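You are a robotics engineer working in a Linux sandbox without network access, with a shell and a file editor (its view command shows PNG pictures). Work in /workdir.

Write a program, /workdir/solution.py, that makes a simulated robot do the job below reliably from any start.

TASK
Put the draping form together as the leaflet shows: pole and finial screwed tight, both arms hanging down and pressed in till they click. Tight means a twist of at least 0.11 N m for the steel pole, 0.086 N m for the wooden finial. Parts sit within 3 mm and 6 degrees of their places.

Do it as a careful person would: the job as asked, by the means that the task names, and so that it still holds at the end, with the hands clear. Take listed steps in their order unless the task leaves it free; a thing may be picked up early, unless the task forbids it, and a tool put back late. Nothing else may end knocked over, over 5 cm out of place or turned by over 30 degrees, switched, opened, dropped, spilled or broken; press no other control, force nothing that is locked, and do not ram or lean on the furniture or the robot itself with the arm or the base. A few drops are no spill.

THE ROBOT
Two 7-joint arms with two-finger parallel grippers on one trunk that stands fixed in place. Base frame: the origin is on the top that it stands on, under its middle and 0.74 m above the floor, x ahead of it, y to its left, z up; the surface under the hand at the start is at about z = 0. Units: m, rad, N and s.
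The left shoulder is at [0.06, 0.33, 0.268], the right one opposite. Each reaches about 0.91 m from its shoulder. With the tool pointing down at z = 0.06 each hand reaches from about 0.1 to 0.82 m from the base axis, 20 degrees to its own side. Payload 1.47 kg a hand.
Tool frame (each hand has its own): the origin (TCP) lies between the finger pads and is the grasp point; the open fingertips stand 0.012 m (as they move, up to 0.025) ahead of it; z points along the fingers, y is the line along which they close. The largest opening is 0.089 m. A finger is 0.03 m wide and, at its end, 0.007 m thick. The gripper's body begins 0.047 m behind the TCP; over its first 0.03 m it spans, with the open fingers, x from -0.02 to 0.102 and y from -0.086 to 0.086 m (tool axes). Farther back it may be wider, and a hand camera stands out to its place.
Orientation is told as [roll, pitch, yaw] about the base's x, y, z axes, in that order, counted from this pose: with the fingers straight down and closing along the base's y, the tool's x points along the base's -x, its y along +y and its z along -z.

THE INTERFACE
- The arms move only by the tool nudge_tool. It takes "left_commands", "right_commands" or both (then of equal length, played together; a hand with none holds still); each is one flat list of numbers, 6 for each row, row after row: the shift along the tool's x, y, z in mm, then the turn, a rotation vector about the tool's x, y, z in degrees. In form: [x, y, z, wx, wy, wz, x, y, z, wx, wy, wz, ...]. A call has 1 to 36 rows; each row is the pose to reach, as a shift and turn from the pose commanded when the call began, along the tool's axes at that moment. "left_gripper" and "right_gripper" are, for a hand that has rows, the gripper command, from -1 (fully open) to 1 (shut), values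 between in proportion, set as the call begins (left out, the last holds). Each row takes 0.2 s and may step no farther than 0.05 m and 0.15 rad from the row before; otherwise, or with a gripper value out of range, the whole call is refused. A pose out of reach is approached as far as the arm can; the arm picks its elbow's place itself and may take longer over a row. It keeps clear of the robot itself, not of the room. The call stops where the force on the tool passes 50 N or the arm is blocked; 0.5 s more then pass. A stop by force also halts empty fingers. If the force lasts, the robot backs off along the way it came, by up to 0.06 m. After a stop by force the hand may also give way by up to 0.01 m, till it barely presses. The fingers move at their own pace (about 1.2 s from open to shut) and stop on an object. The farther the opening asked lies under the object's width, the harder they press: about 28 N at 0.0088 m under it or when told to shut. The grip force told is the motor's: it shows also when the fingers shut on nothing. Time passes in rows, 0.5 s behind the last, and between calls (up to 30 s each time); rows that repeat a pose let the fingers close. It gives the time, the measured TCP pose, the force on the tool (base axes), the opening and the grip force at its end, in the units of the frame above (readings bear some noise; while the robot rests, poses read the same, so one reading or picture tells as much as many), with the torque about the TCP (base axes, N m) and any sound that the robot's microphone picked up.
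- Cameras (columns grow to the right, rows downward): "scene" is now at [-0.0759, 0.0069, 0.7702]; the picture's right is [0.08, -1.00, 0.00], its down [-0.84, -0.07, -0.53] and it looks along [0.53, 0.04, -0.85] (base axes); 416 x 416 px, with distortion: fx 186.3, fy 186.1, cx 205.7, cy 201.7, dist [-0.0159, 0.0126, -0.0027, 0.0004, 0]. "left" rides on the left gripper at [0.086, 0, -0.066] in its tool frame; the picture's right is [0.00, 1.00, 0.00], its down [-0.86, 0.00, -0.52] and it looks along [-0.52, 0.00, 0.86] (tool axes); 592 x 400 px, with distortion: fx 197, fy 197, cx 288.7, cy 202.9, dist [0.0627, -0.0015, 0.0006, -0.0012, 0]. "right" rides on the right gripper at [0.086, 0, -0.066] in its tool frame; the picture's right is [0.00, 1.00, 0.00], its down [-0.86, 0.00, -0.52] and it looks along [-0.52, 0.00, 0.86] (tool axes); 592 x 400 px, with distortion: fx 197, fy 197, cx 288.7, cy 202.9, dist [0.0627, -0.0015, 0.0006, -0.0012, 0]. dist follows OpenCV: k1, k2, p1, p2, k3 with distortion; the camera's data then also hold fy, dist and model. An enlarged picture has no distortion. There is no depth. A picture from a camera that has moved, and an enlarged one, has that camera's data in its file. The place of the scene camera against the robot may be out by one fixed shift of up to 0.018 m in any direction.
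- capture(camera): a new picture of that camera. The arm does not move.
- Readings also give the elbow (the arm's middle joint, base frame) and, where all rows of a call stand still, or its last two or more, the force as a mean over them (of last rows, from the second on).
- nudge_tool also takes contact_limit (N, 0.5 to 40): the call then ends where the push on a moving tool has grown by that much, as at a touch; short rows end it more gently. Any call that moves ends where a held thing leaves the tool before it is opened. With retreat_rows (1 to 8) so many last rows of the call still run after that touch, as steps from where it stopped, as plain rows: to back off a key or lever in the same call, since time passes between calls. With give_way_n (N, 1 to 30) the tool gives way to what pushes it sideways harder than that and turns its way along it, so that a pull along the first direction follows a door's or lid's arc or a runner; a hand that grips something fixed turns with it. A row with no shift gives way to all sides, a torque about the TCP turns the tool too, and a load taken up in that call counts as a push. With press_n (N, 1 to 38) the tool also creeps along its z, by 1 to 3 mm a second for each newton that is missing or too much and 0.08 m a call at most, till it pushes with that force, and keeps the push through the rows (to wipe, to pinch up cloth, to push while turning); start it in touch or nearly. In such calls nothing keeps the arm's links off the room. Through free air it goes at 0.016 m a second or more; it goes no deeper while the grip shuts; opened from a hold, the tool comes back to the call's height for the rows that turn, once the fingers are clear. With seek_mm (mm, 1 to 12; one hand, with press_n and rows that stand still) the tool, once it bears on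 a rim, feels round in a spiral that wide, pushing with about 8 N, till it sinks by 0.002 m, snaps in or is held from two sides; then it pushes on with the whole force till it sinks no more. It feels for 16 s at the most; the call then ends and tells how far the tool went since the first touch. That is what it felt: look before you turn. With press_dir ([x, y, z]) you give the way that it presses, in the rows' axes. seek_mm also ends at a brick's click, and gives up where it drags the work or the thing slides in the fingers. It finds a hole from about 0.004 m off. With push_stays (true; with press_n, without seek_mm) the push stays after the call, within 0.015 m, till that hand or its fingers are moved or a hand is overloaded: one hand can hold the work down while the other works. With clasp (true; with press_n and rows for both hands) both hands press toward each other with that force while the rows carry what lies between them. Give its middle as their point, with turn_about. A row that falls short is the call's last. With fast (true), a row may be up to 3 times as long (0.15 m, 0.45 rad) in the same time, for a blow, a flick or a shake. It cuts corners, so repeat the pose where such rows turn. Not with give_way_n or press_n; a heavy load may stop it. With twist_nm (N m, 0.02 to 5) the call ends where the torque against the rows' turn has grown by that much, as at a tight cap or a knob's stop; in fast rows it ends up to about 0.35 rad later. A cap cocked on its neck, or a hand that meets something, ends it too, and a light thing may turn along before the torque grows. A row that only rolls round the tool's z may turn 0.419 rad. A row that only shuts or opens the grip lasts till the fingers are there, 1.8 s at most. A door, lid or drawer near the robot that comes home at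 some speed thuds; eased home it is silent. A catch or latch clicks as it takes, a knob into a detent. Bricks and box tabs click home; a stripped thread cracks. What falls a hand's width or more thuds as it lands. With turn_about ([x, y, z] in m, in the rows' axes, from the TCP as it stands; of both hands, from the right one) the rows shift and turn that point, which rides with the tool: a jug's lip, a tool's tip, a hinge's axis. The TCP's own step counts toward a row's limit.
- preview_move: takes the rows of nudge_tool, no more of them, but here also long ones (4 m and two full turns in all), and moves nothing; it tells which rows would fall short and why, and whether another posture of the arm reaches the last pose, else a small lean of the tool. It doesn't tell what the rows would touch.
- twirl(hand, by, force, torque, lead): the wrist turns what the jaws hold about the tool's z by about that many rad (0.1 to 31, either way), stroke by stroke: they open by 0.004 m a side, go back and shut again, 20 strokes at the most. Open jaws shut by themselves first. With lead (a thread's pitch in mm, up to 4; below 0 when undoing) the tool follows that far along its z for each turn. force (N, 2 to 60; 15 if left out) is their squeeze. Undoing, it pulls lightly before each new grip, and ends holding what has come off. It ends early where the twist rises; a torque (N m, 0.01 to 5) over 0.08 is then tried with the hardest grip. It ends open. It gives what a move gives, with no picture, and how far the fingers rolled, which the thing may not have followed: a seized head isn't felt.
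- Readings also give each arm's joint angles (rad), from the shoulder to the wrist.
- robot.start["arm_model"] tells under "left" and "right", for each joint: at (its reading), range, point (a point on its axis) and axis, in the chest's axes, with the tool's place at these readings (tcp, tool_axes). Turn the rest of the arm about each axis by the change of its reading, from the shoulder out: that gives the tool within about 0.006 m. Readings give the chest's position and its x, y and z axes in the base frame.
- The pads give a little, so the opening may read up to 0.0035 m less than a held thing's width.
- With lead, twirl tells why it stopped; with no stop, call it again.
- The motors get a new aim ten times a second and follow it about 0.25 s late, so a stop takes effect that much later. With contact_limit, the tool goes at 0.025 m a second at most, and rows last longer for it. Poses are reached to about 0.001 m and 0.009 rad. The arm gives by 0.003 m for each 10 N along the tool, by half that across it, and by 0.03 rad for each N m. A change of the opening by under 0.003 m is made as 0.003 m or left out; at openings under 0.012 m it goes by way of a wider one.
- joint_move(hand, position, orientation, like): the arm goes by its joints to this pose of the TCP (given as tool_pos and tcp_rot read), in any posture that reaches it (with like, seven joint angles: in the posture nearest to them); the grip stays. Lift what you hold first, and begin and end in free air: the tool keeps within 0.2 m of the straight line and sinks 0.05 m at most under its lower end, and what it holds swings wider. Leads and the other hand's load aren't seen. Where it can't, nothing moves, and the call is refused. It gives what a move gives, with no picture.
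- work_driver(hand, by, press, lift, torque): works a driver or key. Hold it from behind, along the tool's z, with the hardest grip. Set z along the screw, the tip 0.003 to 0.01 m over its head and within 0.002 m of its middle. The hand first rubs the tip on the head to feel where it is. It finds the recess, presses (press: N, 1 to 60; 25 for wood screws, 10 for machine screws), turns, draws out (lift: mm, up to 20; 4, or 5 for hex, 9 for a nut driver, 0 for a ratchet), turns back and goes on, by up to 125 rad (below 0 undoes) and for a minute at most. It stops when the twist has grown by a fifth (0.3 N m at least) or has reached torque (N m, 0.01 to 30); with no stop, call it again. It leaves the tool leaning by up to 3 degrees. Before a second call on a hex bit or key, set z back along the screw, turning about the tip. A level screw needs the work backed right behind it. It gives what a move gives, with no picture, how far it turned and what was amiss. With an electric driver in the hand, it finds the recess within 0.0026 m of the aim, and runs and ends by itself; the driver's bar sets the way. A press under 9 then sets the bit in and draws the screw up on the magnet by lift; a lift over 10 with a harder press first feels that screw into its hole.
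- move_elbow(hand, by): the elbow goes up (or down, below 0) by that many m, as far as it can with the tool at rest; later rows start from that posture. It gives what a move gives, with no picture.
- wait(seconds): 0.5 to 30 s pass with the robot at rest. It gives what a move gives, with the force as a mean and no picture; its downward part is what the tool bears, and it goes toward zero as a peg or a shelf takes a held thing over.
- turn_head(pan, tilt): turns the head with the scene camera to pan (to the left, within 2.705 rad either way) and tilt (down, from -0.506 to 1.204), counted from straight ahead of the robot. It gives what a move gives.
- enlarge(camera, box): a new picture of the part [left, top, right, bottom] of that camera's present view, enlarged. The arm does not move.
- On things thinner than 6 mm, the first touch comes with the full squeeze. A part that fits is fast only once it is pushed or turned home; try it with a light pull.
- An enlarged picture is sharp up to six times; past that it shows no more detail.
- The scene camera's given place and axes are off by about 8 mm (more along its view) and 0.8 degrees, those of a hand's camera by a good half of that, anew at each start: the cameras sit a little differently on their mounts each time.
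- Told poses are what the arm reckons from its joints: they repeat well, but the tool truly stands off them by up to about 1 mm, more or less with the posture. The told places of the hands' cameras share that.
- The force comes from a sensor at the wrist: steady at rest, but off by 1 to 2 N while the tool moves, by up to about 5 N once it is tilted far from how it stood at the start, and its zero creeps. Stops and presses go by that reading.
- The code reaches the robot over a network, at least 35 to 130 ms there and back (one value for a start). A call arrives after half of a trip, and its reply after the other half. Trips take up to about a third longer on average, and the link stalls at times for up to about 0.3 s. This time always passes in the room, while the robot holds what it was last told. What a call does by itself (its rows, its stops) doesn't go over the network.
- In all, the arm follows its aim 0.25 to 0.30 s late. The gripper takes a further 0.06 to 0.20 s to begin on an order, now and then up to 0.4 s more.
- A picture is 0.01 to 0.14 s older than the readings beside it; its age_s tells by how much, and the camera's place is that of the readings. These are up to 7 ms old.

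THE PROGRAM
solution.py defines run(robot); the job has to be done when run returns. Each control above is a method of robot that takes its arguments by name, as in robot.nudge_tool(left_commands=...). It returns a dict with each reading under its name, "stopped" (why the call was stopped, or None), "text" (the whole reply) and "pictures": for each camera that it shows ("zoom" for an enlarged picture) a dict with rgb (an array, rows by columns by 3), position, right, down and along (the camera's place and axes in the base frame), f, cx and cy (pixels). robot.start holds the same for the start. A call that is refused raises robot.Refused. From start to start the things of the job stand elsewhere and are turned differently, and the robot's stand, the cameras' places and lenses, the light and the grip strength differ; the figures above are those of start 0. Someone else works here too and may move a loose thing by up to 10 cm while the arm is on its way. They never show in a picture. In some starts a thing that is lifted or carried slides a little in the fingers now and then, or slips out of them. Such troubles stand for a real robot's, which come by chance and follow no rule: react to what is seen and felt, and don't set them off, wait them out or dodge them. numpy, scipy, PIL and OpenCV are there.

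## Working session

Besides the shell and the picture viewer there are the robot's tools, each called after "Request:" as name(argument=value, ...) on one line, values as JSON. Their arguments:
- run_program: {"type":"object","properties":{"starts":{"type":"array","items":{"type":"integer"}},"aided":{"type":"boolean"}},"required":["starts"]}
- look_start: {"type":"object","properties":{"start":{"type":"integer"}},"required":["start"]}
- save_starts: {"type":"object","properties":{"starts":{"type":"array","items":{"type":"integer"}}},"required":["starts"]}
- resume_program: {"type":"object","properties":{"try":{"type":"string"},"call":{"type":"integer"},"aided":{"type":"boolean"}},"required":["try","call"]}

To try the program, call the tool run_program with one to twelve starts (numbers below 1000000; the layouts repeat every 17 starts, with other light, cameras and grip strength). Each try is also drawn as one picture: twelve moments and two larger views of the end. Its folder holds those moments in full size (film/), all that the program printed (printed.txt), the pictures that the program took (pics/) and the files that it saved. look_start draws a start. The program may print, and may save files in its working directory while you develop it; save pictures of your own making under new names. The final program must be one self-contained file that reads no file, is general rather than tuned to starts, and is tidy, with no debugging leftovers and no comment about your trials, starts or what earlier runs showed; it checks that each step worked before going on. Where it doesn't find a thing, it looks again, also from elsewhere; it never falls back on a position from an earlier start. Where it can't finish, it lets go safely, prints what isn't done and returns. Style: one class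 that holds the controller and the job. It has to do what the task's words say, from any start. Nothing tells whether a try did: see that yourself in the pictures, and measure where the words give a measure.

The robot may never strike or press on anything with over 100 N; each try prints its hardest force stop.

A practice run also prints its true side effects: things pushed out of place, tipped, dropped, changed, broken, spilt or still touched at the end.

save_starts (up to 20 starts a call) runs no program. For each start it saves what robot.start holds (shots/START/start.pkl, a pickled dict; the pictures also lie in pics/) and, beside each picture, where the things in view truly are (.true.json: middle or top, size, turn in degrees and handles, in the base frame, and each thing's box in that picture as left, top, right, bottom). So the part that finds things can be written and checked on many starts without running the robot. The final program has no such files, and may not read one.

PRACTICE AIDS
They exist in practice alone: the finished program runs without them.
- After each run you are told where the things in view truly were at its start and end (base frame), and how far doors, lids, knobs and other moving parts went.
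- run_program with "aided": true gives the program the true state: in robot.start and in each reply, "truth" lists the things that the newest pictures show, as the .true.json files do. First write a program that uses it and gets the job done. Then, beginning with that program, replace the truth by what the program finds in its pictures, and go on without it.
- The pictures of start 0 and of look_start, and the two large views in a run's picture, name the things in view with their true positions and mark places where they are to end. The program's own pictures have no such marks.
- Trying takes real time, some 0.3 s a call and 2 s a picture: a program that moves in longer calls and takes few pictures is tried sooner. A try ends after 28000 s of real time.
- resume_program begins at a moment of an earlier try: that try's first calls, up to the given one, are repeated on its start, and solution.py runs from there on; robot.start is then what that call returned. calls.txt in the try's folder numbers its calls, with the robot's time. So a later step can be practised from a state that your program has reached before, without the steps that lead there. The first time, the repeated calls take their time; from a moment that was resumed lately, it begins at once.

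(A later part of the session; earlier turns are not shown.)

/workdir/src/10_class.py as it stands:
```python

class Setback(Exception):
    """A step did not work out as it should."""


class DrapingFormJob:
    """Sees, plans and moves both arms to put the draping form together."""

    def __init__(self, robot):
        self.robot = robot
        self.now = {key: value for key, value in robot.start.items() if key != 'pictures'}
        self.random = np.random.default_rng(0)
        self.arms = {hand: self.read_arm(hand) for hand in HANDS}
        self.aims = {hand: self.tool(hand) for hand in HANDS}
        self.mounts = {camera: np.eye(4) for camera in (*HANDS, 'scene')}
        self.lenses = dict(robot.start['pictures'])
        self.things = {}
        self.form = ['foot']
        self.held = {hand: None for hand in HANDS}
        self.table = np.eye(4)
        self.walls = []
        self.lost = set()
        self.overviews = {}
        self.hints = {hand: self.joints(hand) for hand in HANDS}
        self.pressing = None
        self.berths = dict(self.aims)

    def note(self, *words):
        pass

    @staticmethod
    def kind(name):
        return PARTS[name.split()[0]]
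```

```bash
cd /workdir; cat src/00_head.py src/05_shapes.py src/07_parts.py src/10_class.py src/20_robot.py
```

```text
"""Puts the draping form together: pole, pincushion, cage, torso, neck plate, finial and both arms."""
from types import SimpleNamespace

import cv2
import numpy as np
from scipy import ndimage
from scipy.spatial.transform import Rotation

HANDS = ('left', 'right')
OTHER = {'left': 'right', 'right': 'left'}
X, Y, Z = np.eye(3)
DEG = np.pi / 180
MM = 1e-3
FULL_OPENING = 0.089
PLAY = 0.012


# Poses are 4 x 4 matrices; lengths are in metres and angles in radians.

def unit(vector):
    vector = np.asarray(vector, float)
    return vector / np.maximum(np.linalg.norm(vector, axis=-1, keepdims=True), 1e-12)


def shift(*offset):
    pose = np.eye(4)
    pose[:3, 3] = offset[0] if len(offset) == 1 else offset
    return pose


def turn(rotation_vector):
    pose = np.eye(4)
    pose[:3, :3] = Rotation.from_rotvec(np.array(rotation_vector, float)).as_matrix()
    return pose


def frame(origin, z_axis, y_hint):
    """The pose with this origin and z axis whose y axis lies nearest to the hint."""
    pose = shift(origin)
    pose[:3, 2] = unit(z_axis)
    pose[:3, 0] = unit(np.cross(y_hint, pose[:3, 2]))
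    pose[:3, 1] = np.cross(pose[:3, 2], pose[:3, 0])
    return pose


def inverse(pose):
    return np.linalg.inv(pose)


def place(pose, points):
    return np.asarray(points, float) @ pose[:3, :3].T + pose[:3, 3]


def rotation_vector(pose):
    return Rotation.from_matrix(pose[..., :3, :3]).as_rotvec()


def heading(angle):
    return np.array([np.cos(angle), np.sin(angle), 0.0])


def bearing(vector):
    return float(np.arctan2(vector[1], vector[0]))


def angle_between(first, second):
    return float(np.arccos(np.clip(unit(first) @ unit(second), -1, 1)))


def blend(first, second, share):
    """The pose that share of the straight way from the first pose to the second."""
    step = inverse(first) @ second
    return first @ shift(step[:3, 3] * share) @ turn(rotation_vector(step) * share)


def cylinder(low, high, radius, pose=np.eye(4)):
    """A solid for collision checks: its pose, half sizes and the rounding of its upright edges."""
    return pose @ shift(0, 0, (low + high) / 2), (0, 0, (high - low) / 2), radius


def box(low, high, pose=np.eye(4)):
    low, high = np.array(low, float), np.array(high, float)
    return pose @ shift((low + high) / 2), tuple((high - low) / 2), 0


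def fingertip_reach(opening):
    """How far the fingertips stand ahead of the TCP; they swing forward as they close."""
    return 0.012 + 0.055 * (np.sqrt(1 - ((opening / 2 - 0.009) / 0.055) ** 2) - 0.764)


FINGERS_DOWN = np.diag([-1.0, 1.0, -1.0, 1.0])
HAND_CAMERA = frame((0.086, 0, -0.066), (-0.5183, 0, 0.8552), (-0.8552, 0, -0.5183))

# The right arm as balls (link, x, y, z, radius), stretched upward and counted from its shoulder.
ARM_BALLS = np.array([
    (0, 0, 0, -.24, .064), (0, 0, 0, -.16, .052), (1, 0, 0, -.08, .052), (1, 0, 0, 0, .06), (1, 0, .05, 0, .055),
    (2, 0, .097, 0, .058), (2, 0, .097, .06, .052), (2, 0, .095, .125, .056), (2, 0, .05, .135, .048),
    (2, 0, 0, .15, .052), (3, .005, 0, .22, .05), (3, .0525, 0, .293, .058), (4, .0525, -.075, .293, .056),
    (4, .015, -.08, .345, .05), (4, -.025, -.07, .39, .053), (4, -.025, 0, .41, .052), (5, -.025, 0, .47, .048),
    (5, -.025, -.005, .525, .048), (5, -.025, -.05, .575, .04), (5, -.025, -.06, .6355, .042),
    (6, -.025, 0, .6355, .047), (6, -.065, 0, .655, .05), (6, -.101, 0, .635, .047), (6, -.101, 0, .69, .045)])

# The gripper's body, camera and fittings as balls (x, y, z, radius) in the tool frame.
HAND_BALLS = np.array(
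    [(0, y, -.067, .027) for y in (-.028, 0, .028)] + [(0, y, -.098, .033) for y in (-.022, .022)]
    + [(0, y, -.132, .038) for y in (-.014, .014)] + [(0, y, -.165, .04) for y in (-.012, .012)]
    + [(.091, 0, -.08, .019), (.07, 0, -.096, .011), (.05, 0, -.11, .012)]
    + [(-.044, y, z, .015) for y in (-.008, .008) for z in (-.088, -.107)])

# The post that carries the head.
POST = [cylinder(0, .09, .055), box((-.16, -.036, .08), (.062, .036, .11)),
        box((-.018, -.018, 0), (.018, .018, .66), shift(0, 0, .1) @ turn(-Y * 13.5 * DEG)),
        box((-.22, -.08, .68), (-.04, .08, .86))]



def loft(rings, crease=30 * DEG):
    """A skin over closed rings of points: its triangles, and its edges with the normals on either side."""
    rings = np.asarray(rings, float)
    after = np.roll(rings, -1, axis=1)
    normals = unit(np.cross(after[1:] - rings[:-1], rings[1:] - after[:-1]))
    triangles = np.concatenate([np.stack([rings[:-1], after[:-1], after[1:]], 2),
                                np.stack([rings[:-1], after[1:], rings[1:]], 2)]).reshape(-1, 3, 3)
    edges = np.concatenate([np.stack([rings[1:-1], after[1:-1], normals[:-1], normals[1:]], 2),
                            np.stack([rings[:-1], rings[1:], np.roll(normals, 1, axis=1), normals], 2)]).reshape(-1, 4, 3)
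    return SimpleNamespace(triangles=triangles, edges=edges,
                           sharp=(edges[:, 2] * edges[:, 3]).sum(axis=1) < np.cos(crease))


def lathe(profile, pose=np.eye(4), sides=32, crease=30 * DEG):
    """A turned shape from (radius, height) pairs in mm, listed from the bottom outward and up."""
    angles = np.arange(sides) * 2 * np.pi / sides
    return loft([place(pose, np.c_[radius * np.cos(angles), radius * np.sin(angles), np.full(sides, height)] * MM)
                 for radius, height in profile], crease)


def slab(low, high, pose=np.eye(4)):
    """A box between two corners given in mm."""
    corners = np.array([(low[0], low[1]), (high[0], low[1]), (high[0], high[1]), (low[0], high[1])], float)
    middle = np.tile(corners.mean(axis=0), (4, 1))
    return loft([place(pose, np.c_[ring, np.full(4, height)] * MM)
                 for ring, height in ((middle, low[2]), (corners, low[2]), (corners, high[2]), (middle, high[2]))])


def joined(*skins):
    return SimpleNamespace(**{field: np.concatenate([getattr(skin, field) for skin in skins])
                              for field in ('triangles', 'edges', 'sharp')})

def moved(skin, pose):
    edges = np.concatenate([place(pose, skin.edges[:, :2]), skin.edges[:, 2:] @ pose[:3, :3].T], axis=1)
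    return SimpleNamespace(triangles=place(pose, skin.triangles), edges=edges, sharp=skin.sharp)


def rod(start, end, radius):
    start, end = np.array(start, float), np.array(end, float)
    length = np.linalg.norm(end - start)
    return lathe([(radius, 0), (radius, length)], frame(start * MM, end - start, (.3, 1, 0)), sides=6, crease=np.pi)


def hoop(radius, height, across, upward, sides=32):
    angles = np.arange(10) * np.pi / 4
    return lathe(np.c_[radius + across * np.cos(angles), height + upward * np.sin(angles)], sides=sides, crease=np.pi)


def torso_body():
    """The torso's skin: oval sections with the bust on the side of -y."""
    angles = np.arange(36) * np.pi / 18
    rings = []
    for z, width, depth in (
            (0, 0, 0), (0, 55.8, 39.4), (20, 57.7, 40.7), (40, 54.2, 37.9), (60, 48.1, 33.3), (85, 39.8, 27.1),
            (100, 40.1, 27.8), (120, 44.5, 31), (131, 46.9, 32.6), (142, 48.8, 34.2), (153, 50.2, 34.9),
            (165, 51.7, 32.9), (185, 52.3, 26.4), (200, 50.8, 21.5), (209, 39, 18.6), (215, 24.6, 18.4),
            (221, 18, 17.9), (230, 17.3, 17.3), (245.3, 17, 17), (245.3, 0, 0)):
        x, y = width * np.cos(angles), depth * np.sin(angles)
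        bust = 12.6 * np.exp(-((np.abs(x) - 20.2) / 14.75) ** 2 - ((z - 142.7) / 17.55) ** 2)
        rings.append(np.c_[x, y - bust * (y < 0), np.full(len(x), z)] * MM)
    return loft(rings, 50 * DEG)


def circle_of_balls(count, distance, height, radius):
    return [(*(distance * heading(2 * np.pi * index / count) + height * Z), radius) for index in range(count)]


def part(skins, solids, balls=(), colour='steel', grain=3, rests=(np.eye(4),), period=360):
    """A thing: its looks, its solids for keeping clear of it, and balls round it for when it is carried.

    The grain is how finely it is searched for, in mm. It can come to rest in the attitudes of rests, and
    upright it looks the same again after a turn by the period, in degrees."""
    skin = joined(*skins)
    points = np.unique(skin.triangles.reshape(-1, 3).round(4), axis=0)
    first, second, third = skin.triangles.transpose(1, 0, 2)
    areas = np.linalg.norm(np.cross(second - first, third - first), axis=1)
    random = np.random.default_rng(0)
    chosen = skin.triangles[random.choice(len(areas), 48, p=areas / areas.sum())]
    middle = (points.min(axis=0) + points.max(axis=0)) / 2
    return SimpleNamespace(
        skin=skin, solids=solids, balls=balls, colour=colour, grain=grain * MM, rests=rests, period=period * DEG,
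        points=points, middle=middle, radius=np.linalg.norm(points - middle, axis=1).max(),
        samples=np.einsum('nk,nka->na', random.dirichlet((1, 1, 1), 48), chosen))


def tipped(*angles):
    return [turn(Y * angle * DEG) for angle in angles]


# Colours as the logarithms of red over green, blue over green and green, less those of the table; and their spreads.
COLOURS = {
    'table': ((0, 0, -.1), (.055, .035, .45)), 'linen': ((.21, -.28, .1), (.11, .06, .45)),
    'paper': ((.21, -.14, .35), (.055, .04, .3)), 'wood': ((.47, -.36, -.55), (.12, .14, .55)),
    'brass': ((.44, -1.15, -.1), (.14, .28, .7)), 'velvet': ((1.05, 0, -.85), (.25, .13, .5)),
    'iron': ((.15, -.1, -1), (.07, .06, .4)), 'steel': ((.1, -.06, -.4), (.1, .07, .7))}

TABLE_SIZE = np.array([1.4, 0.85])
LEAN = shift(0, -.0965, 0) @ turn(-X * 27 * DEG)
SOCKETS = [turn(Z * side) @ frame((.064, 0, .186), -X, Y) for side in (0, np.pi)]
LIMB = shift(0, 0, -.0129) @ turn(Y * 86.8 * DEG)
PARTS = {
    'foot': part(
        [lathe([(0, 0), (69.5, 0), (69.5, 6.5), (46.3, 13.6), (20.6, 18.4), (18.3, 22.2), (15.1, 29.7), (0, 29.7)],
               sides=48, crease=50 * DEG), lathe([(4, 29.7), (4, 39), (3, 42.5), (0, 42.5)], sides=16, crease=50 * DEG)],
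        [cylinder(0, .012, .07), cylinder(0, .018, .05), cylinder(0, .043, .02)], colour='iron', grain=5, period=0),
    'pole': part(
        [lathe([(0, 0), (12.4, 0), (12.4, 15), (7.5, 15), (7.5, 124.5), (5, 124.5), (5, 202.8), (3.5, 205.3), (0, 205.3)],
               sides=24, crease=50 * DEG)],
        [cylinder(0, .015, .0125), cylinder(0, .125, .0075), cylinder(0, .206, .005)],
        [(0, 0, .01, .014)] + [(0, 0, z, .009) for z in np.arange(.035, .2, .02)], rests=tipped(0, 92.3), period=0),
    'ring': part(
        [lathe([(9, 7), (9, 0), (27.1, 0), (27.1, 7), (9, 7)]), hoop(18.1, 13.4, 9.4, 10.9)],
        [cylinder(0, .024, .0275)], circle_of_balls(8, .016, .012, .013), 'velvet', rests=tipped(0, 180), period=0),
    'cage': part(
        [lathe([(5.6, 70), (5.6, 62.2), (12.1, 62.2), (12.1, 78), (6.8, 78), (5.6, 76.8), (5.6, 70)], sides=24, crease=40 * DEG),
         hoop(46.6, 57.5, 2, 2), hoop(56.8, 1.9, 2, 2)]
        + [rod(inner * heading(angle) + high * Z, outer * heading(angle) + low * Z, 1.9)
           for angle in np.arange(6) * np.pi / 3 for inner, high, outer, low in ((11, 66.2, 46.6, 57.5), (46.6, 57.5, 56.8, 1.9))],
        [cylinder(0, .03, .059), cylinder(0, .062, .053), cylinder(0, .078, .0125)],
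        circle_of_balls(10, .041, .014, .02) + circle_of_balls(8, .033, .046, .02), period=60),
    'plate': part(
        [lathe([(3.5, 4), (3.5, 0), (18.6, 0), (16.5, 8.3), (15.8, 9), (4.1, 9), (3.5, 8.4), (3.5, 4)], crease=35 * DEG)],
        [cylinder(0, .009, .0187)], circle_of_balls(6, .012, .005, .008), 'brass', 2, tipped(0, 180), 0),
    'finial': part(
        [lathe([(3.4, 8), (3.4, 1), (4.1, 0), (9, 0), (9.6, .6), (7, 10.1), (12, 16), (13.55, 23.1), (11.6, 31.1),
                (7, 35.5), (3.85, 38.6), (2, 41.3), (0, 41.8)], crease=42 * DEG)],
        [cylinder(0, .042, .007), cylinder(0, .01, .0096), cylinder(.014, .034, .0136)],
        [(0, 0, .006, .011), (0, 0, .025, .017)], 'wood', 2, tipped(0, 80, 133), 0),
    'torso': part(
        [torso_body(), lathe([(2.9, 245.3), (2.9, 260.5), (1.6, 262), (0, 262)], sides=12, crease=60 * DEG)]
        + [lathe([(0, 8), (4.25, 8), (4.25, 1), (5, 0), (13.6, 0), (14.2, 2), (16.5, 8), (16.5, 22)], socket) for socket in SOCKETS],
        [(shift(0, 0, .03), (.017, 0, .03), .041), (shift(0, 0, .09), (.014, 0, .03), .033),
         (shift(0, -.005, .145), (.014, 0, .027), .041), (shift(0, 0, .191), (.042, 0, .02), .028),
         cylinder(.2, .246, .0185), cylinder(.24, .262, .003)],
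        [(x, 0, z, radius) for side in (-1, 1) for x, z, radius in (
            (side * .02, .04, .042), (side * .012, .09, .033), (side * .015, .14, .045), (side * .04, .187, .03))]
        + [(0, 0, .232, .023)] + [(1.7 * x, y, z, r) for x, y, z, r in circle_of_balls(8, .024, .014, .018)],
        'linen', 6),
    'arm': part(
        [lathe([(0, -169), (6.85, -169), (9.6, -130), (10.75, -105), (10.5, -85), (12.05, -45), (13.2, -15), (13.2, 2),
                (11.4, 9), (7.7, 13), (0, 15.8)], LIMB, sides=24, crease=50 * DEG),
         lathe([(10.8, -4.1), (10.8, 0), (4, 0), (4, 7.7), (2.8, 9.1), (0, 9.1)], sides=20, crease=50 * DEG)],
        [cylinder(-.085, .016, .0133, LIMB), cylinder(-.169, -.085, .011, LIMB), cylinder(-.004, .009, .006)],
        [(*place(LIMB, (0, 0, z)), .014) for z in np.linspace(-.16, .003, 9)] + [(0, 0, .003, .008)], 'linen', 5,
        [turn(Y * -2.1 * DEG) @ turn(X * roll * DEG) @ turn(Y * 3.2 * DEG) for roll in (-30, 30)]),
    'block': part([slab((-60, -35, 0), (60, 35, 16))], [box((-.06, -.035, 0), (.06, .035, .0145)),
                                                       box((-.04, -.01, 0), (.045, .01, .03))], colour='wood', grain=4, period=180),
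    'leaflet': part([slab((-210, 0, 0), (210, 2, 297), LEAN)],
                    [box((-.21, 0, 0), (.21, .02, .297), LEAN), box((-.21, .02, 0), (.21, .097, .22))],
                    colour='paper', grain=14),
    'outline': SimpleNamespace(solids=[cylinder(0, .39, .072), cylinder(0, .47, .02)]),
}
THINGS = ('foot', 'leaflet', 'torso', 'block', 'pole', 'cage', 'ring', 'finial', 'plate', 'arm 1', 'arm 2')
ORDER = ('pole', 'ring', 'cage', 'torso', 'plate', 'finial', 'arm 1', 'arm 2')
TOP_HEAVY = ('pole', 'torso')
VANTAGES = (('scene', None), ('left', (.2, .08, 0)), ('left', (.25, .32, 0)), ('left', (.45, .1, 0)),
            ('right', (.2, -.15, 0)), ('right', (.45, -.25, 0)))

# Where a part that lies on its side is held to tip it up: height along its axis, width, and depth behind the fingertips.
TIPPING = {'finial': (.023, .027, .006), 'pole': (.08, .015, .005)}


AROUND = np.arange(24) * np.pi / 12


def grip(height, width, depth, tilt=0, aside=0, turns=AROUND, penalty=0, at=np.eye(4)):
    """Ways to hold a thing, from all the sides in turns, at a point that lies depth behind the fingertips.

    The hand leans by tilt, camera up if that is positive; aside moves the point along the pads to their lower edge."""
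    tool = shift(0, 0, height) @ FINGERS_DOWN @ turn(Y * tilt * DEG) @ shift(
        aside * np.sign(tilt), 0, depth - fingertip_reach(width))
    return SimpleNamespace(tools=np.array([at @ turn(Z * angle) @ tool for angle in turns]), width=width, penalty=penalty)
< truncated lines 289-538 >
...]
        for name, pose in {**self.things, **(things or {})}.items():
            if pose is not None:
                solids += [(name, (pose @ local, half, rounding)) for local, half, rounding in self.kind(name).solids]
        return SimpleNamespace(names=np.array([name for name, _ in solids]),
                               inward=np.array([inverse(solid[0])[:3] for _, solid in solids], np.float32),
                               halves=np.array([solid[1] for _, solid in solids], np.float32),
                               roundings=np.array([solid[2] for _, solid in solids], np.float32))

    @staticmethod
    def distances(points, scenery):
        """The distance of each point from each solid, below zero inside."""
        flat = np.asarray(points, np.float32).reshape(-1, 3)
        x, y, z = (np.abs(flat @ scenery.inward[:, axis, :3].T + scenery.inward[:, axis, 3]) - scenery.halves[:, axis]
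                   for axis in range(3))
        side = np.sqrt(np.maximum(x, 0) ** 2 + np.maximum(y, 0) ** 2) + np.minimum(np.maximum(x, y), 0)
        side -= scenery.roundings
        outside = np.sqrt(np.maximum(side, 0) ** 2 + np.maximum(z, 0) ** 2)
        return (outside + np.minimum(np.maximum(side, z), 0)).reshape(*np.shape(points)[:-1], -1)

    def situation(self, hand, opening=None, load='as now', touching=(), things=None, other='as now'):
        """What a hand has to keep clear of. Its fingers and load may touch the things named in touching.

        Other gives the balls of the other arm; None stands for as much of it as cannot get out of the way."""
        load = self.held[hand] if isinstance(load, str) else load
        balls, working = self.hand_balls(self.opening(hand) if opening is None else opening, load)
        scenery = self.scenery(things)
        return SimpleNamespace(
            hand=hand, balls=balls, working=working, scenery=scenery, close=bool(touching),
            allowed=100 * np.outer(working, np.isin(scenery.names, touching)).astype(np.float32),
            other=self.standing_balls(OTHER[hand]) if isinstance(other, str) else other or self.column(OTHER[hand]),
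            meeting='hand' in touching, tall=any(name in TOP_HEAVY for name in (*touching[:1], *(load or ())[:1])))

    def column(self, hand):
        """The balls round the part of an arm that stays where it is."""
        return self.arms[hand].balls[:4], ARM_BALLS[:4, 4]

    def hand_room(self, situation, tools):
        """The room that the gripper alone has to spare at each of these poses."""
        balls = situation.balls
        centres = np.einsum('nab,sb->nsa', tools[:, :3, :3], balls[:, :3]) + tools[:, None, :3, 3]
        room = (self.distances(centres, situation.scenery) + situation.allowed).min(axis=2)
        gaps = self.gaps(centres, situation.other[0]) - situation.other[1]
        room = np.minimum(room, gaps.min(axis=2) + 100 * situation.working * situation.meeting - 0.004)
        return (room - balls[:, 3]).min(axis=1) - (0.002 if situation.close else 0.02)

    @staticmethod
    def gaps(first, second):
        square = (first ** 2).sum(-1)[..., None] + (second ** 2).sum(-1)[..., None, :]
        return np.sqrt(np.maximum(square - 2 * first @ np.swapaxes(second, -1, -2), 0))

    def room(self, situation, postures):
        """The room that the whole arm has to spare in each posture, beyond its safety margins."""
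        if len(postures) > 200:
            return np.concatenate([self.room(situation, postures[start:start + 200])
                                   for start in range(0, len(postures), 200)])
        centres, radii, link = self.arm_balls(situation.hand, postures, situation.balls)
        moving = np.flatnonzero((link >= 2) & (link < 8))
        room = self.distances(centres[:, moving], situation.scenery).min(axis=2) - 0.02
        gaps = self.gaps(centres[:, moving], situation.other[0]) - situation.other[1]
        room = np.minimum(room, gaps.min(axis=2) - 0.025)
        room = (room - radii[moving]).min(axis=1)
        inner = np.flatnonzero(link <= 5)
        apart = (link[:, None] - link[inner] >= 3) & ((link[:, None] > 5) | (link[inner] <= 1) | (link[:, None] == 5))
        margin = np.where((link[:, None] == 8) & (link[inner] == 5), 0.005, 0.02)
        own = self.gaps(centres, centres[:, inner]) - radii[:, None] - radii[inner] - margin
        tools = self.links(situation.hand, postures)[:, 8]
        return np.minimum.reduce([room, own[:, apart].min(axis=1), self.hand_room(situation, tools)])

    # ---- Planning ----

    def rate(self, hand, tracks, situations, tries=14):
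        """Finds the best posture for each track, a row of tool poses with one situation for each.

        Gives the postures at the first pose and their costs, which are infinite where no posture can follow."""
        tracks = np.array(tracks)
        best, costs = np.zeros((max(len(tracks), 1), 7)), np.full(max(len(tracks), 1), np.inf)
        if not len(tracks):
            return best, costs
        rooms = np.min([self.hand_room(situation, tracks[:, index]) for index, situation in enumerate(situations)], 0)
        owner = np.flatnonzero(rooms > 0)
        if not len(owner):
            return best, costs
        tries = max(tries, 3 * tries // len(owner))
        postures, owner = self.seeds(hand, tracks[owner, 0], tries).reshape(-1, 7), np.repeat(owner, tries)
        first, worst = None, np.zeros(len(owner))
        limits = self.arms[hand].limits
        for index, situation in enumerate(situations):
            moved, fine, freedom = self.solve(hand, tracks[owner, index], postures, 15 if index else 40)
            if index:
                fine &= np.abs(moved - postures).max(axis=1) < 0.9
            room = np.full(len(owner), -1.0)
            if fine.any():
                room[fine] = self.room(situation, moved[fine])
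            slack = np.minimum(moved - limits[:, 0], limits[:, 1] - moved).min(axis=1)
            worst = np.maximum(worst, 2 * np.maximum(1 - room / 0.03, 0) ** 2 + 6 * np.maximum(0.6 - slack, 0)
                               + 60 * np.maximum(0.07 - freedom, 0) + np.maximum(np.abs(moved[:, 2]) - 1, 0)
                               + 1.5 * (moved[:, 5] < 0))
            keep = (room > 0) & (freedom > 0.02) & ~(situation.tall & (moved[:, 5] < 0.3))
            first = (moved if first is None else first)[keep]
            postures, owner, worst = moved[keep], owner[keep], worst[keep]
            if not len(owner):
                return best, costs
        total = worst + 0.15 * np.abs(first - self.joints(hand)) @ (1.5, 1.5, 1.5, 1, 1, 1, 0.5)
        for index in np.argsort(-total):
            best[owner[index]], costs[owner[index]] = first[index], total[index]
        return best, costs

    def lean(self, hand, postures):
        """For each posture, the turn that would bring a load upright that must not swing in the fingers."""
        if self.held[hand] is None or self.held[hand][0] not in TOP_HEAVY or self.load_pose(hand)[2, 2] < 0.9:
            return np.zeros((len(postures), 3))
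        up = self.links(hand, postures)[:, 8, :3, :3] @ self.held[hand][1][:3, 2]
        return unit(np.cross(up, Z)) * np.arccos(np.clip(up[:, 2:], -1, 1))

    def levelled(self, hand, postures):
        """The nearest postures in which such a load hangs upright."""
        lean = self.lean(hand, postures)
        if not lean.any():
            return postures
        tools = self.links(hand, postures)[:, 8]
        tools[:, :3, :3] = Rotation.from_rotvec(lean).as_matrix() @ tools[:, :3, :3]
        return self.solve(hand, tools, postures, 6)[0]

    def find_path(self, situation, start, goal):
        """A free way through joint space, as a short list of postures; empty if there is none."""
        weights = np.array([0.7, 0.7, 0.55, 0.55, 0.35, 0.35, 0.15])
        ends = np.minimum(self.room(situation, np.array([start, goal])), 0) - 1e-4
        limits = self.arms[situation.hand].limits + (0.2, -0.2)

        def free_part(first, second):
            count = int(np.linalg.norm((second - first) * weights) / 0.015) + 2
            postures = self.levelled(situation.hand, first + np.linspace(0, 1, count)[1:, None] * (second - first))
            least = sum(end * (np.linalg.norm((postures - posture) * weights, axis=1) < 0.12)
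                        for end, posture in zip(ends, (start, goal)))
            blocked = np.flatnonzero((self.room(situation, postures) < least)
                                     | (np.abs(np.diff(postures, axis=0, prepend=[first])).max(axis=1) > 0.5)
                                     | (np.linalg.norm(self.lean(situation.hand, postures), axis=1) > 0.1))
            return postures[:max(blocked[0] - 1, 0)] if len(blocked) else postures, not len(blocked)

        def trace(tree, index):
            return [] if index < 0 else trace(tree, tree[index][1]) + [tree[index][0]]

        def grow(tree, target, longest):
            lengths = np.linalg.norm((np.array([node for node, _ in tree]) - target) * weights, axis=1)
            near = int(lengths.argmin())
            share = min(1, longest / max(lengths[near], 1e-9))
            postures, whole = free_part(tree[near][0], tree[near][0] + share * (target - tree[near][0]))
            if len(postures):
                tree.append((postures[-1], near))
            return len(postures) > 0, whole and share == 1

        if free_part(start, goal)[1]:
            return [start, goal]
        trees = [(start, -1)], [(goal, -1)]
        for attempt in range(500):
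            target = start + self.random.uniform() * (goal - start) + self.random.normal(0, 0.5 + attempt / 200, 7)
            tree, opposite = trees[attempt % 2], trees[1 - attempt % 2]
            if grow(tree, np.clip(target, *limits.T), 0.35)[0] and grow(opposite, tree[-1][0], 9)[1]:
                break
        else:
            return []
        path = trace(trees[0], len(trees[0]) - 1) + trace(trees[1], len(trees[1]) - 1)[::-1][1:]
        for _ in range(2):
            inner = [first + share * (second - first) for first, second in zip(path, path[1:]) for share in (0, 1 / 3, 2 / 3)]
            dense = [path[0], *self.levelled(situation.hand, np.array(inner[1:])), path[-1]]
            path, index = [dense[0]], 0
            while index < len(dense) - 1:
                index = next((far for far in range(len(dense) - 1, index + 1, -1)
                              if free_part(dense[index], dense[far])[1]), index + 1)
                path.append(dense[index])
            path.reverse()
        return path

    def legs(self, hand, first, second):
        """Splits a joint move until the tool stays near the straight line, and its load upright, in each piece."""
        postures = first + np.linspace(0, 1, 13)[:, None] * (second - first)
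        points = self.links(hand, postures)[:, 8, :3, 3]
        stray = np.linalg.norm(points - np.linspace(points[0], points[-1], 13), axis=1).max()
        sink = min(points[0, 2], points[-1, 2]) - points[:, 2].min()
        lean = np.linalg.norm(self.lean(hand, postures), axis=1)
        span = np.abs(second - first).max()
        if span < 0.15 or (stray < 0.1 and sink < 0.025 and span < 1.6 and lean.max() < max(lean[0], lean[-1]) + 0.05):
            return [second]
        middle = self.levelled(hand, postures[6:7])[0]
        return self.legs(hand, first, middle) + self.legs(hand, middle, second)

    def travel(self, hand, posture, goal=None):
        """Takes the arm round all obstacles to a posture; tells whether it got there."""
        for berth in (0.015, 0.04, 0, 0):
            situation = self.situation(hand)
            situation.scenery.roundings += berth
            path = self.find_path(situation, self.joints(hand), posture)
            stops = [stop for first, second in zip(path, path[1:]) for stop in self.legs(hand, first, second)]
            if stops and all(self.swing(hand, stop, goal if stop is stops[-1] else None) for stop in stops):
                self.berths[hand] = self.aims[hand].copy()
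                return True
        return False

    def swing(self, hand, posture, pose=None):
        """One joint move; tells whether the arm ended as planned."""
        pose = self.links(hand, posture[None])[0, 8] if pose is None else pose
        try:
            reply = self.call(
                'joint_move', hand=hand, position=pose[:3, 3].tolist(), like=posture.tolist(),
                orientation=Rotation.from_matrix((pose @ FINGERS_DOWN)[:3, :3]).as_euler('xyz').tolist())
        except self.robot.Refused as refusal:
            self.note('REFUSED', refusal, self.joints(hand), posture)
            return False
        self.aim_at(hand, pose)
        planned, reached = (self.standing_balls(hand, angles)[0] for angles in (posture, None))
        if reply['stopped'] or np.abs(planned - reached).max() > 0.03: self.note('STRAYED', reply['stopped'], posture, self.joints(hand))
        return not reply['stopped'] and np.abs(planned - reached).max() < 0.03

    def go_to_best(self, hand, tracks, situations, penalties=0):
        """Travels to the first pose of the cheapest track that can be reached and gives its index, or None."""
        postures, costs = self.rate(hand, tracks, situations, 14 if len(tracks) > 60 else 28)
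        costs = costs + penalties
        self.note('  best', hand, len(costs), np.isfinite(costs).sum(), costs.min(), postures[costs.argmin()])
        for index in np.argsort(costs)[:5]:
            if np.isfinite(costs[index]) and self.travel(hand, postures[index], tracks[index][0]):
                return index
        return None

    def track_balls(self, hand, tracks, situations, penalties=0, tries=28):
        """The cost of following the cheapest of the tracks, and the balls of the arm all along it."""
        postures, costs = self.rate(hand, tracks, situations, tries)
        best = np.argmin(costs + penalties)
        if not np.isfinite(costs[best]):
            return np.inf, self.column(hand)
        self.hints[hand] = postures[best]
        postures = self.solve(hand, np.array(tracks[best]), np.tile(postures[best], (len(situations), 1)), 30)[0]
        centres, radii, _ = self.arm_balls(hand, postures, situations[-1].balls)
        return (costs + penalties)[best], (centres.reshape(-1, 3), np.tile(radii, len(postures)))

    def approach(self, hand, tracks, situations, penalties=0):
        """Like go_to_best, after the other hand has made way."""
        for situation in situations:
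            situation.other = self.column(OTHER[hand])
        cost, balls = self.track_balls(hand, tracks, situations, penalties)
        if not np.isfinite(cost):
            return None
        self.park(OTHER[hand], balls)
        for situation in situations:
            situation.other = self.standing_balls(OTHER[hand])
        return self.go_to_best(hand, tracks, situations, penalties)
```

```bash
cd /workdir; sed -n 135,160p src/07_parts.py; cat src/10_class.py; sed -n 1,195p src/20_robot.py
```

```text
    return SimpleNamespace(tools=np.array([at @ turn(Z * angle) @ tool for angle in turns]), width=width, penalty=penalty)


GRIPS = {
    'pole': [grip(.2053, .010, .038)],
    'collar': [grip(.0105, .025, .005, tilt, .009) for tilt in (-42, -52, 60, 72)],
    'ring': [grip(.012, .054, .006, -41, .006), grip(.012, .054, .006, 61, .004)],
    'cage': [grip(.0735, .024, .0045, tilt, .008, AROUND[::4]) for tilt in (35, -35, 50)],
    'torso': [grip(.2453, .034, .022)] + [grip(.235, .034, .010, tilt, .004, penalty=1) for tilt in (30, -30)],
    'plate': [grip(.009, .036, .0075)] + [grip(.0045, .036, .001, tilt, .011, penalty=4) for tilt in (25, -25, 40, -40)],
    'finial': [grip(.023, .027, .015)],
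    'stop': [grip(.187, 0, 0, side * tilt, -.015 * (tilt < 90), [np.pi * (side < 0)], at=turn(Z * angle) @ shift(.049, 0, 0))
             for tilt in (50, 70, 90) for side in (1, -1) for angle in AROUND if abs(np.sin(angle)) > 0.7],
    'neck': [grip(.2453 - abs(tilt) * 6e-5, .037, .011, tilt, turns=np.array([-90, 90]) * DEG + skew * DEG, penalty=abs(skew) / 15)
             for tilt in (0, 30, -30, 55, -55, 80, -80) for skew in (0, 15, -15, 30, -30)],
    'shoulder': [grip(-.003, .026, .007, side * tilt, -.005 * np.cos(tilt * DEG), [np.pi * (side < 0)], (90 - tilt) / 20,
                      at=frame((0, 0, -.0129), X, Y)) for tilt in (90, 70, 50) for side in (1, -1)],
}

POLE_SHOULDER = 0.1095

# For each part of the stack: what it sits on and how high, and how far above its seat it meets that part's tip.
SEATS = {'pole': ('foot', .030, .0125), 'ring': ('pole', .015, .1903), 'cage': ('pole', .0623, .0808),
         'torso': ('pole', .1403, .065), 'plate': ('torso', .2453, .0167), 'finial': ('torso', .2543, .0077)}



class Setback(Exception):
    """A step did not work out as it should."""


class DrapingFormJob:
    """Sees, plans and moves both arms to put the draping form together."""

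    def __init__(self, robot):
        self.robot = robot
        self.now = {key: value for key, value in robot.start.items() if key != 'pictures'}
        self.random = np.random.default_rng(0)
        self.arms = {hand: self.read_arm(hand) for hand in HANDS}
        self.aims = {hand: self.tool(hand) for hand in HANDS}
        self.mounts = {camera: np.eye(4) for camera in (*HANDS, 'scene')}
        self.lenses = dict(robot.start['pictures'])
        self.things = {}
        self.form = ['foot']
        self.held = {hand: None for hand in HANDS}
        self.table = np.eye(4)
        self.walls = []
        self.lost = set()
        self.overviews = {}
        self.hints = {hand: self.joints(hand) for hand in HANDS}
        self.pressing = None
        self.berths = dict(self.aims)

    def note(self, *words):
        pass

    @staticmethod
    def kind(name):
        return PARTS[name.split()[0]]

    # ---- Talking to the robot ----

    def call(self, control, **arguments):
        reply = getattr(self.robot, control)(**arguments)
        self.now.update({key: value for key, value in reply.items() if key != 'pictures'})
        for hand, load in self.held.items():
            if load is not None and self.opening(hand) < 0.003:
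                self.held[hand], self.aims[hand] = None, self.tool(hand)
                self.things[load[0]] = self.fallen(load[0], self.tool(hand) @ load[1])
                raise Setback(f'the {load[0]} slipped out of the fingers')
        return reply

    def tool(self, hand):
        rotation = np.eye(4)
        rotation[:3, :3] = Rotation.from_euler('xyz', self.now[hand + '_tcp_rot']).as_matrix()
        return shift(self.now[hand + '_tool_pos']) @ rotation @ FINGERS_DOWN

    def joints(self, hand):
        return np.array(self.now[hand + '_joint angles'], float)

    def opening(self, hand):
        return self.now[hand + '_grip_width']

    def force(self, hand):
        return np.array(self.now[hand + '_force'], float)

    def nudge(self, hand, rows, **options):
        """Plays rows, given as poses in the tool's present frame, and keeps track of where the arm is aimed."""
        numbers = [np.r_[row[:3, 3] / MM, rotation_vector(row) / DEG] for row in rows]
        reply = self.call('nudge_tool', **{hand + '_commands': np.ravel(numbers).tolist()}, **options)
        self.aim_at(hand, self.aims[hand] @ rows[-1])
        if reply['stopped'] or 'press_n' in options:
            self.aims[hand][:3, 3] = self.tool(hand)[:3, 3]
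        return reply

    def aim_at(self, hand, pose):
        error = inverse(pose) @ self.tool(hand)
        near = np.linalg.norm(error[:3, 3]) < 0.03 and np.linalg.norm(rotation_vector(error)) < 0.025
        self.aims[hand] = pose.copy() if near else self.tool(hand)
        if np.linalg.norm(error[:3, 3]) > 0.004:
            self.aims[hand][:3, 3] = self.tool(hand)[:3, 3]

    def glide(self, hand, goal, step=0.02, rest=0, **options):
        """Moves the tool straight to a pose; the reply tells whether something stopped it."""
        way = inverse(self.aims[hand]) @ goal
        count = int(np.ceil(max(np.linalg.norm(way[:3, 3]) / step, np.linalg.norm(rotation_vector(way)) / 0.1, 1)))
        rows = [blend(np.eye(4), way, min(index / count, 1)) for index in range(1, count + rest + 1)]
        while True:
            reply = self.nudge(hand, rows[:36], **options)
            if len(rows) <= 36 or reply['stopped']:
                return reply
            rows = [inverse(rows[35]) @ row for row in rows[36:]]

    def slide(self, hand, offset, **options):
        """Shifts the tool by an offset in the base frame."""
        return self.glide(hand, shift(offset) @ self.aims[hand], **options)

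    def slide_both(self, offsets):
        """Shifts both tools at once, each by a small offset in the base frame."""
        reply = self.call('nudge_tool', **{
            hand + '_commands': np.r_[offset @ self.aims[hand][:3, :3] / MM, 0, 0, 0].tolist() * 2
            for hand, offset in offsets.items()})
        for hand, offset in offsets.items():
            self.aims[hand] = shift(offset) @ self.aims[hand]
        return reply

    def rest(self, hand):
        return self.nudge(hand, [np.eye(4)] * 2)

    def steer(self, hand, point, target, slack=0.5 * MM):
        """Brings a point that rides with the tool onto a target, as nearly as the friction in the joints allows."""
        for share in (1, 0.8, 0.6):
            error = target - place(self.tool(hand), point)
            if np.linalg.norm(error) < slack:
                break
            self.slide(hand, share * error, step=0.01, rest=1)

    def set_opening(self, hand, width):
        command = float(np.clip(1 - 2 * width / FULL_OPENING, -1, 1))
        return self.nudge(hand, [np.eye(4)], **{hand + '_gripper': command})

    # ---- Kinematics ----

    def read_arm(self, hand):
        """The arm's joints as twists about its stretched posture."""
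        model = self.now['arm_model'][hand]
        chest = shift(self.now['chest position'])
        chest[:3, :3] = np.array(self.now['chest axes']).T
        tool = shift(model['tcp'])
        tool[:3, :3] = Rotation.from_matrix(np.array(model['tool_axes']).T).as_matrix()
        undo, points, axes, twists = chest, [], [], []
        for point, axis, angle in zip(model['point'], unit(model['axis']), model['at']):
            points.append(place(undo, point))
            axes.append(undo[:3, :3] @ axis)
            undo = undo @ shift(point) @ turn(-angle * axis) @ inverse(shift(point))
            twist = np.zeros((4, 4))
            twist[:3, :3] = np.cross(np.eye(3), axes[-1])
            twist[:3, 3] = np.cross(points[-1], axes[-1])
            twists.append(twist)
        mirror = np.array([1, 1 if hand == 'right' else -1, 1])
        limits = np.array(model['range'])
        limits[1, 0] = max(limits[1, 0], -1.3)
        return SimpleNamespace(points=np.array(points), axes=np.array(axes), twists=np.array(twists),
                               tool=undo @ tool, limits=limits,
                               balls=points[0] + ARM_BALLS[:, 1:4] * mirror)

    def links(self, hand, postures):
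        """For each posture, how each link has moved from the stretched one; the last entry is the tool's pose."""
        arm = self.arms[hand]
        poses = np.empty((len(postures), 9, 4, 4))
        poses[:, 0] = np.eye(4)
        for joint, twist in enumerate(arm.twists):
            angle = postures[:, joint, None, None]
            poses[:, joint + 1] = poses[:, joint] @ (
                np.eye(4) + np.sin(angle) * twist + (1 - np.cos(angle)) * (twist @ twist))
        poses[:, 8] = poses[:, 7] @ arm.tool
        return poses

    def solve(self, hand, goals, postures, rounds):
        """Moves each posture to its goal; gives the postures, which of them arrived and how freely they move."""
        arm = self.arms[hand]
        postures, busy = postures.copy(), np.arange(len(postures))
        freedom = np.zeros(len(postures))
        for _ in range(rounds):
            poses = self.links(hand, postures[busy])
            tool = poses[:, 8]
            error = np.c_[goals[busy, :3, 3] - tool[:, :3, 3],
                          0.25 * rotation_vector(goals[busy, :3, :3] @ tool[:, :3, :3].transpose(0, 2, 1))]
            axes = np.einsum('njab,jb->nja', poses[:, :7, :3, :3], arm.axes)
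            points = np.einsum('njab,jb->nja', poses[:, :7, :3, :3], arm.points) + poses[:, :7, :3, 3]
            jacobian = np.concatenate([np.cross(axes, tool[:, None, :3, 3] - points), 0.25 * axes], axis=2)
            square = jacobian.transpose(0, 2, 1) @ jacobian
            done = np.linalg.norm(error, axis=1) < 3e-4
            if done.any():
                freedom[busy[done]] = np.sqrt(np.maximum(np.linalg.eigvalsh(square[done])[:, 0], 1e-12))
            busy = busy[~done]
            if not len(busy):
                break
            step = (jacobian[~done] @ np.linalg.solve(square[~done] + 4e-4 * np.eye(6), error[~done, :, None]))[..., 0]
            step *= np.minimum(1, 0.5 / np.abs(step).max(axis=1, keepdims=True))
            postures[busy] = np.clip(postures[busy] + step, arm.limits[:, 0] + 0.2, arm.limits[:, 1] - 0.2)
        return postures, freedom > 0, freedom

    def seeds(self, hand, goals, count):
        """Starting postures for each goal: the present one, the last one planned, and random ones with the elbow up."""
        arm = self.arms[hand]
        wrist = goals[:, :3, 3] - 0.25 * goals[:, :3, 2] - arm.points[0]
        seeds = self.random.uniform((-.9, -.8, -.9, .8, -2.8, -1.2, -2.8), (.9, .8, .9, 2.6, 2.8, 2.6, 2.8),
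                                    (len(goals), count, 7))
        seeds[:, :, 0] += np.arctan2(wrist[:, 1], wrist[:, 0])[:, None] * arm.axes[0, 2]
        seeds[:, 0], seeds[:, 1] = self.joints(hand), self.hints[hand]
        return seeds

    # ---- Keeping clear ----

    def hand_balls(self, opening, load=None):
        """Balls round the gripper in the tool frame, and which of them are meant to touch the work."""
        half, tip = opening / 2, fingertip_reach(opening)
        body = [ball for side in (-1, 1) for ball in (
            (0, side * (half + .009), tip - .05, .015), (0, side * (half * .5 + .022), -.046, .016),
            (0, side * (half * .72 + .044), -.05 - half * .3, .012))]
        fingers = [(x, side * (half + y), tip - z, radius) for side in (-1, 1) for x in (-.008, .008)
                   for y, z, radius in ((.004, .007, .007), (.007, .019, .009), (.007, .033, .009))]
        if load is not None:
            name, grip = load
            balls = np.array(self.kind(name).balls, float)
            fingers += np.c_[place(grip, balls[:, :3]), balls[:, 3]].tolist()
        balls = np.vstack([HAND_BALLS, body, fingers])
        return balls, np.arange(len(balls)) >= len(balls) - len(fingers)

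    def arm_balls(self, hand, postures, hand_balls):
        """Centres and radii of all balls of an arm, and the link of each."""
        link = np.r_[ARM_BALLS[:, 0].astype(int), np.full(len(hand_balls), 8)]
        poses = self.links(hand, postures)[:, link]
        local = np.vstack([self.arms[hand].balls, hand_balls[:, :3]])
        centres = np.einsum('nsab,sb->nsa', poses[..., :3, :3], local) + poses[..., :3, 3]
        return centres, np.r_[ARM_BALLS[:, 4], hand_balls[:, 3]], link

    def standing_balls(self, hand, posture=None, balls=None):
        """Centres and radii of an arm's balls, with its load, as it stands now or in the given posture."""
        posture = self.joints(hand) if posture is None else posture
        balls = self.hand_balls(self.opening(hand), self.held[hand])[0] if balls is None else balls
        centres, radii, _ = self.arm_balls(hand, posture[None], balls)
        return centres[0], radii

    def scenery(self, things=None):
        """All solids as arrays, with the name of the thing that each belongs to."""
        solids = [('room', solid) for solid in POST + self.walls] + [('table', box((-2, -2, -1), (2, 2, 0)))]
        if self.lost:
            height = max(self.kind(name).points[:, 2].max() for name in self.lost) + 0.016
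            solids += [('unseen', box((.25, -.9, 0), (.9, .9, height))), ('unseen', box((.05, -.11, 0), (.9, .11, height)))]
        for name, pose in {**self.things, **(things or {})}.items():
            if pose is not None:
                solids += [(name, (pose @ local, half, rounding)) for local, half, rounding in self.kind(name).solids]
        return SimpleNamespace(names=np.array([name for name, _ in solids]),
```

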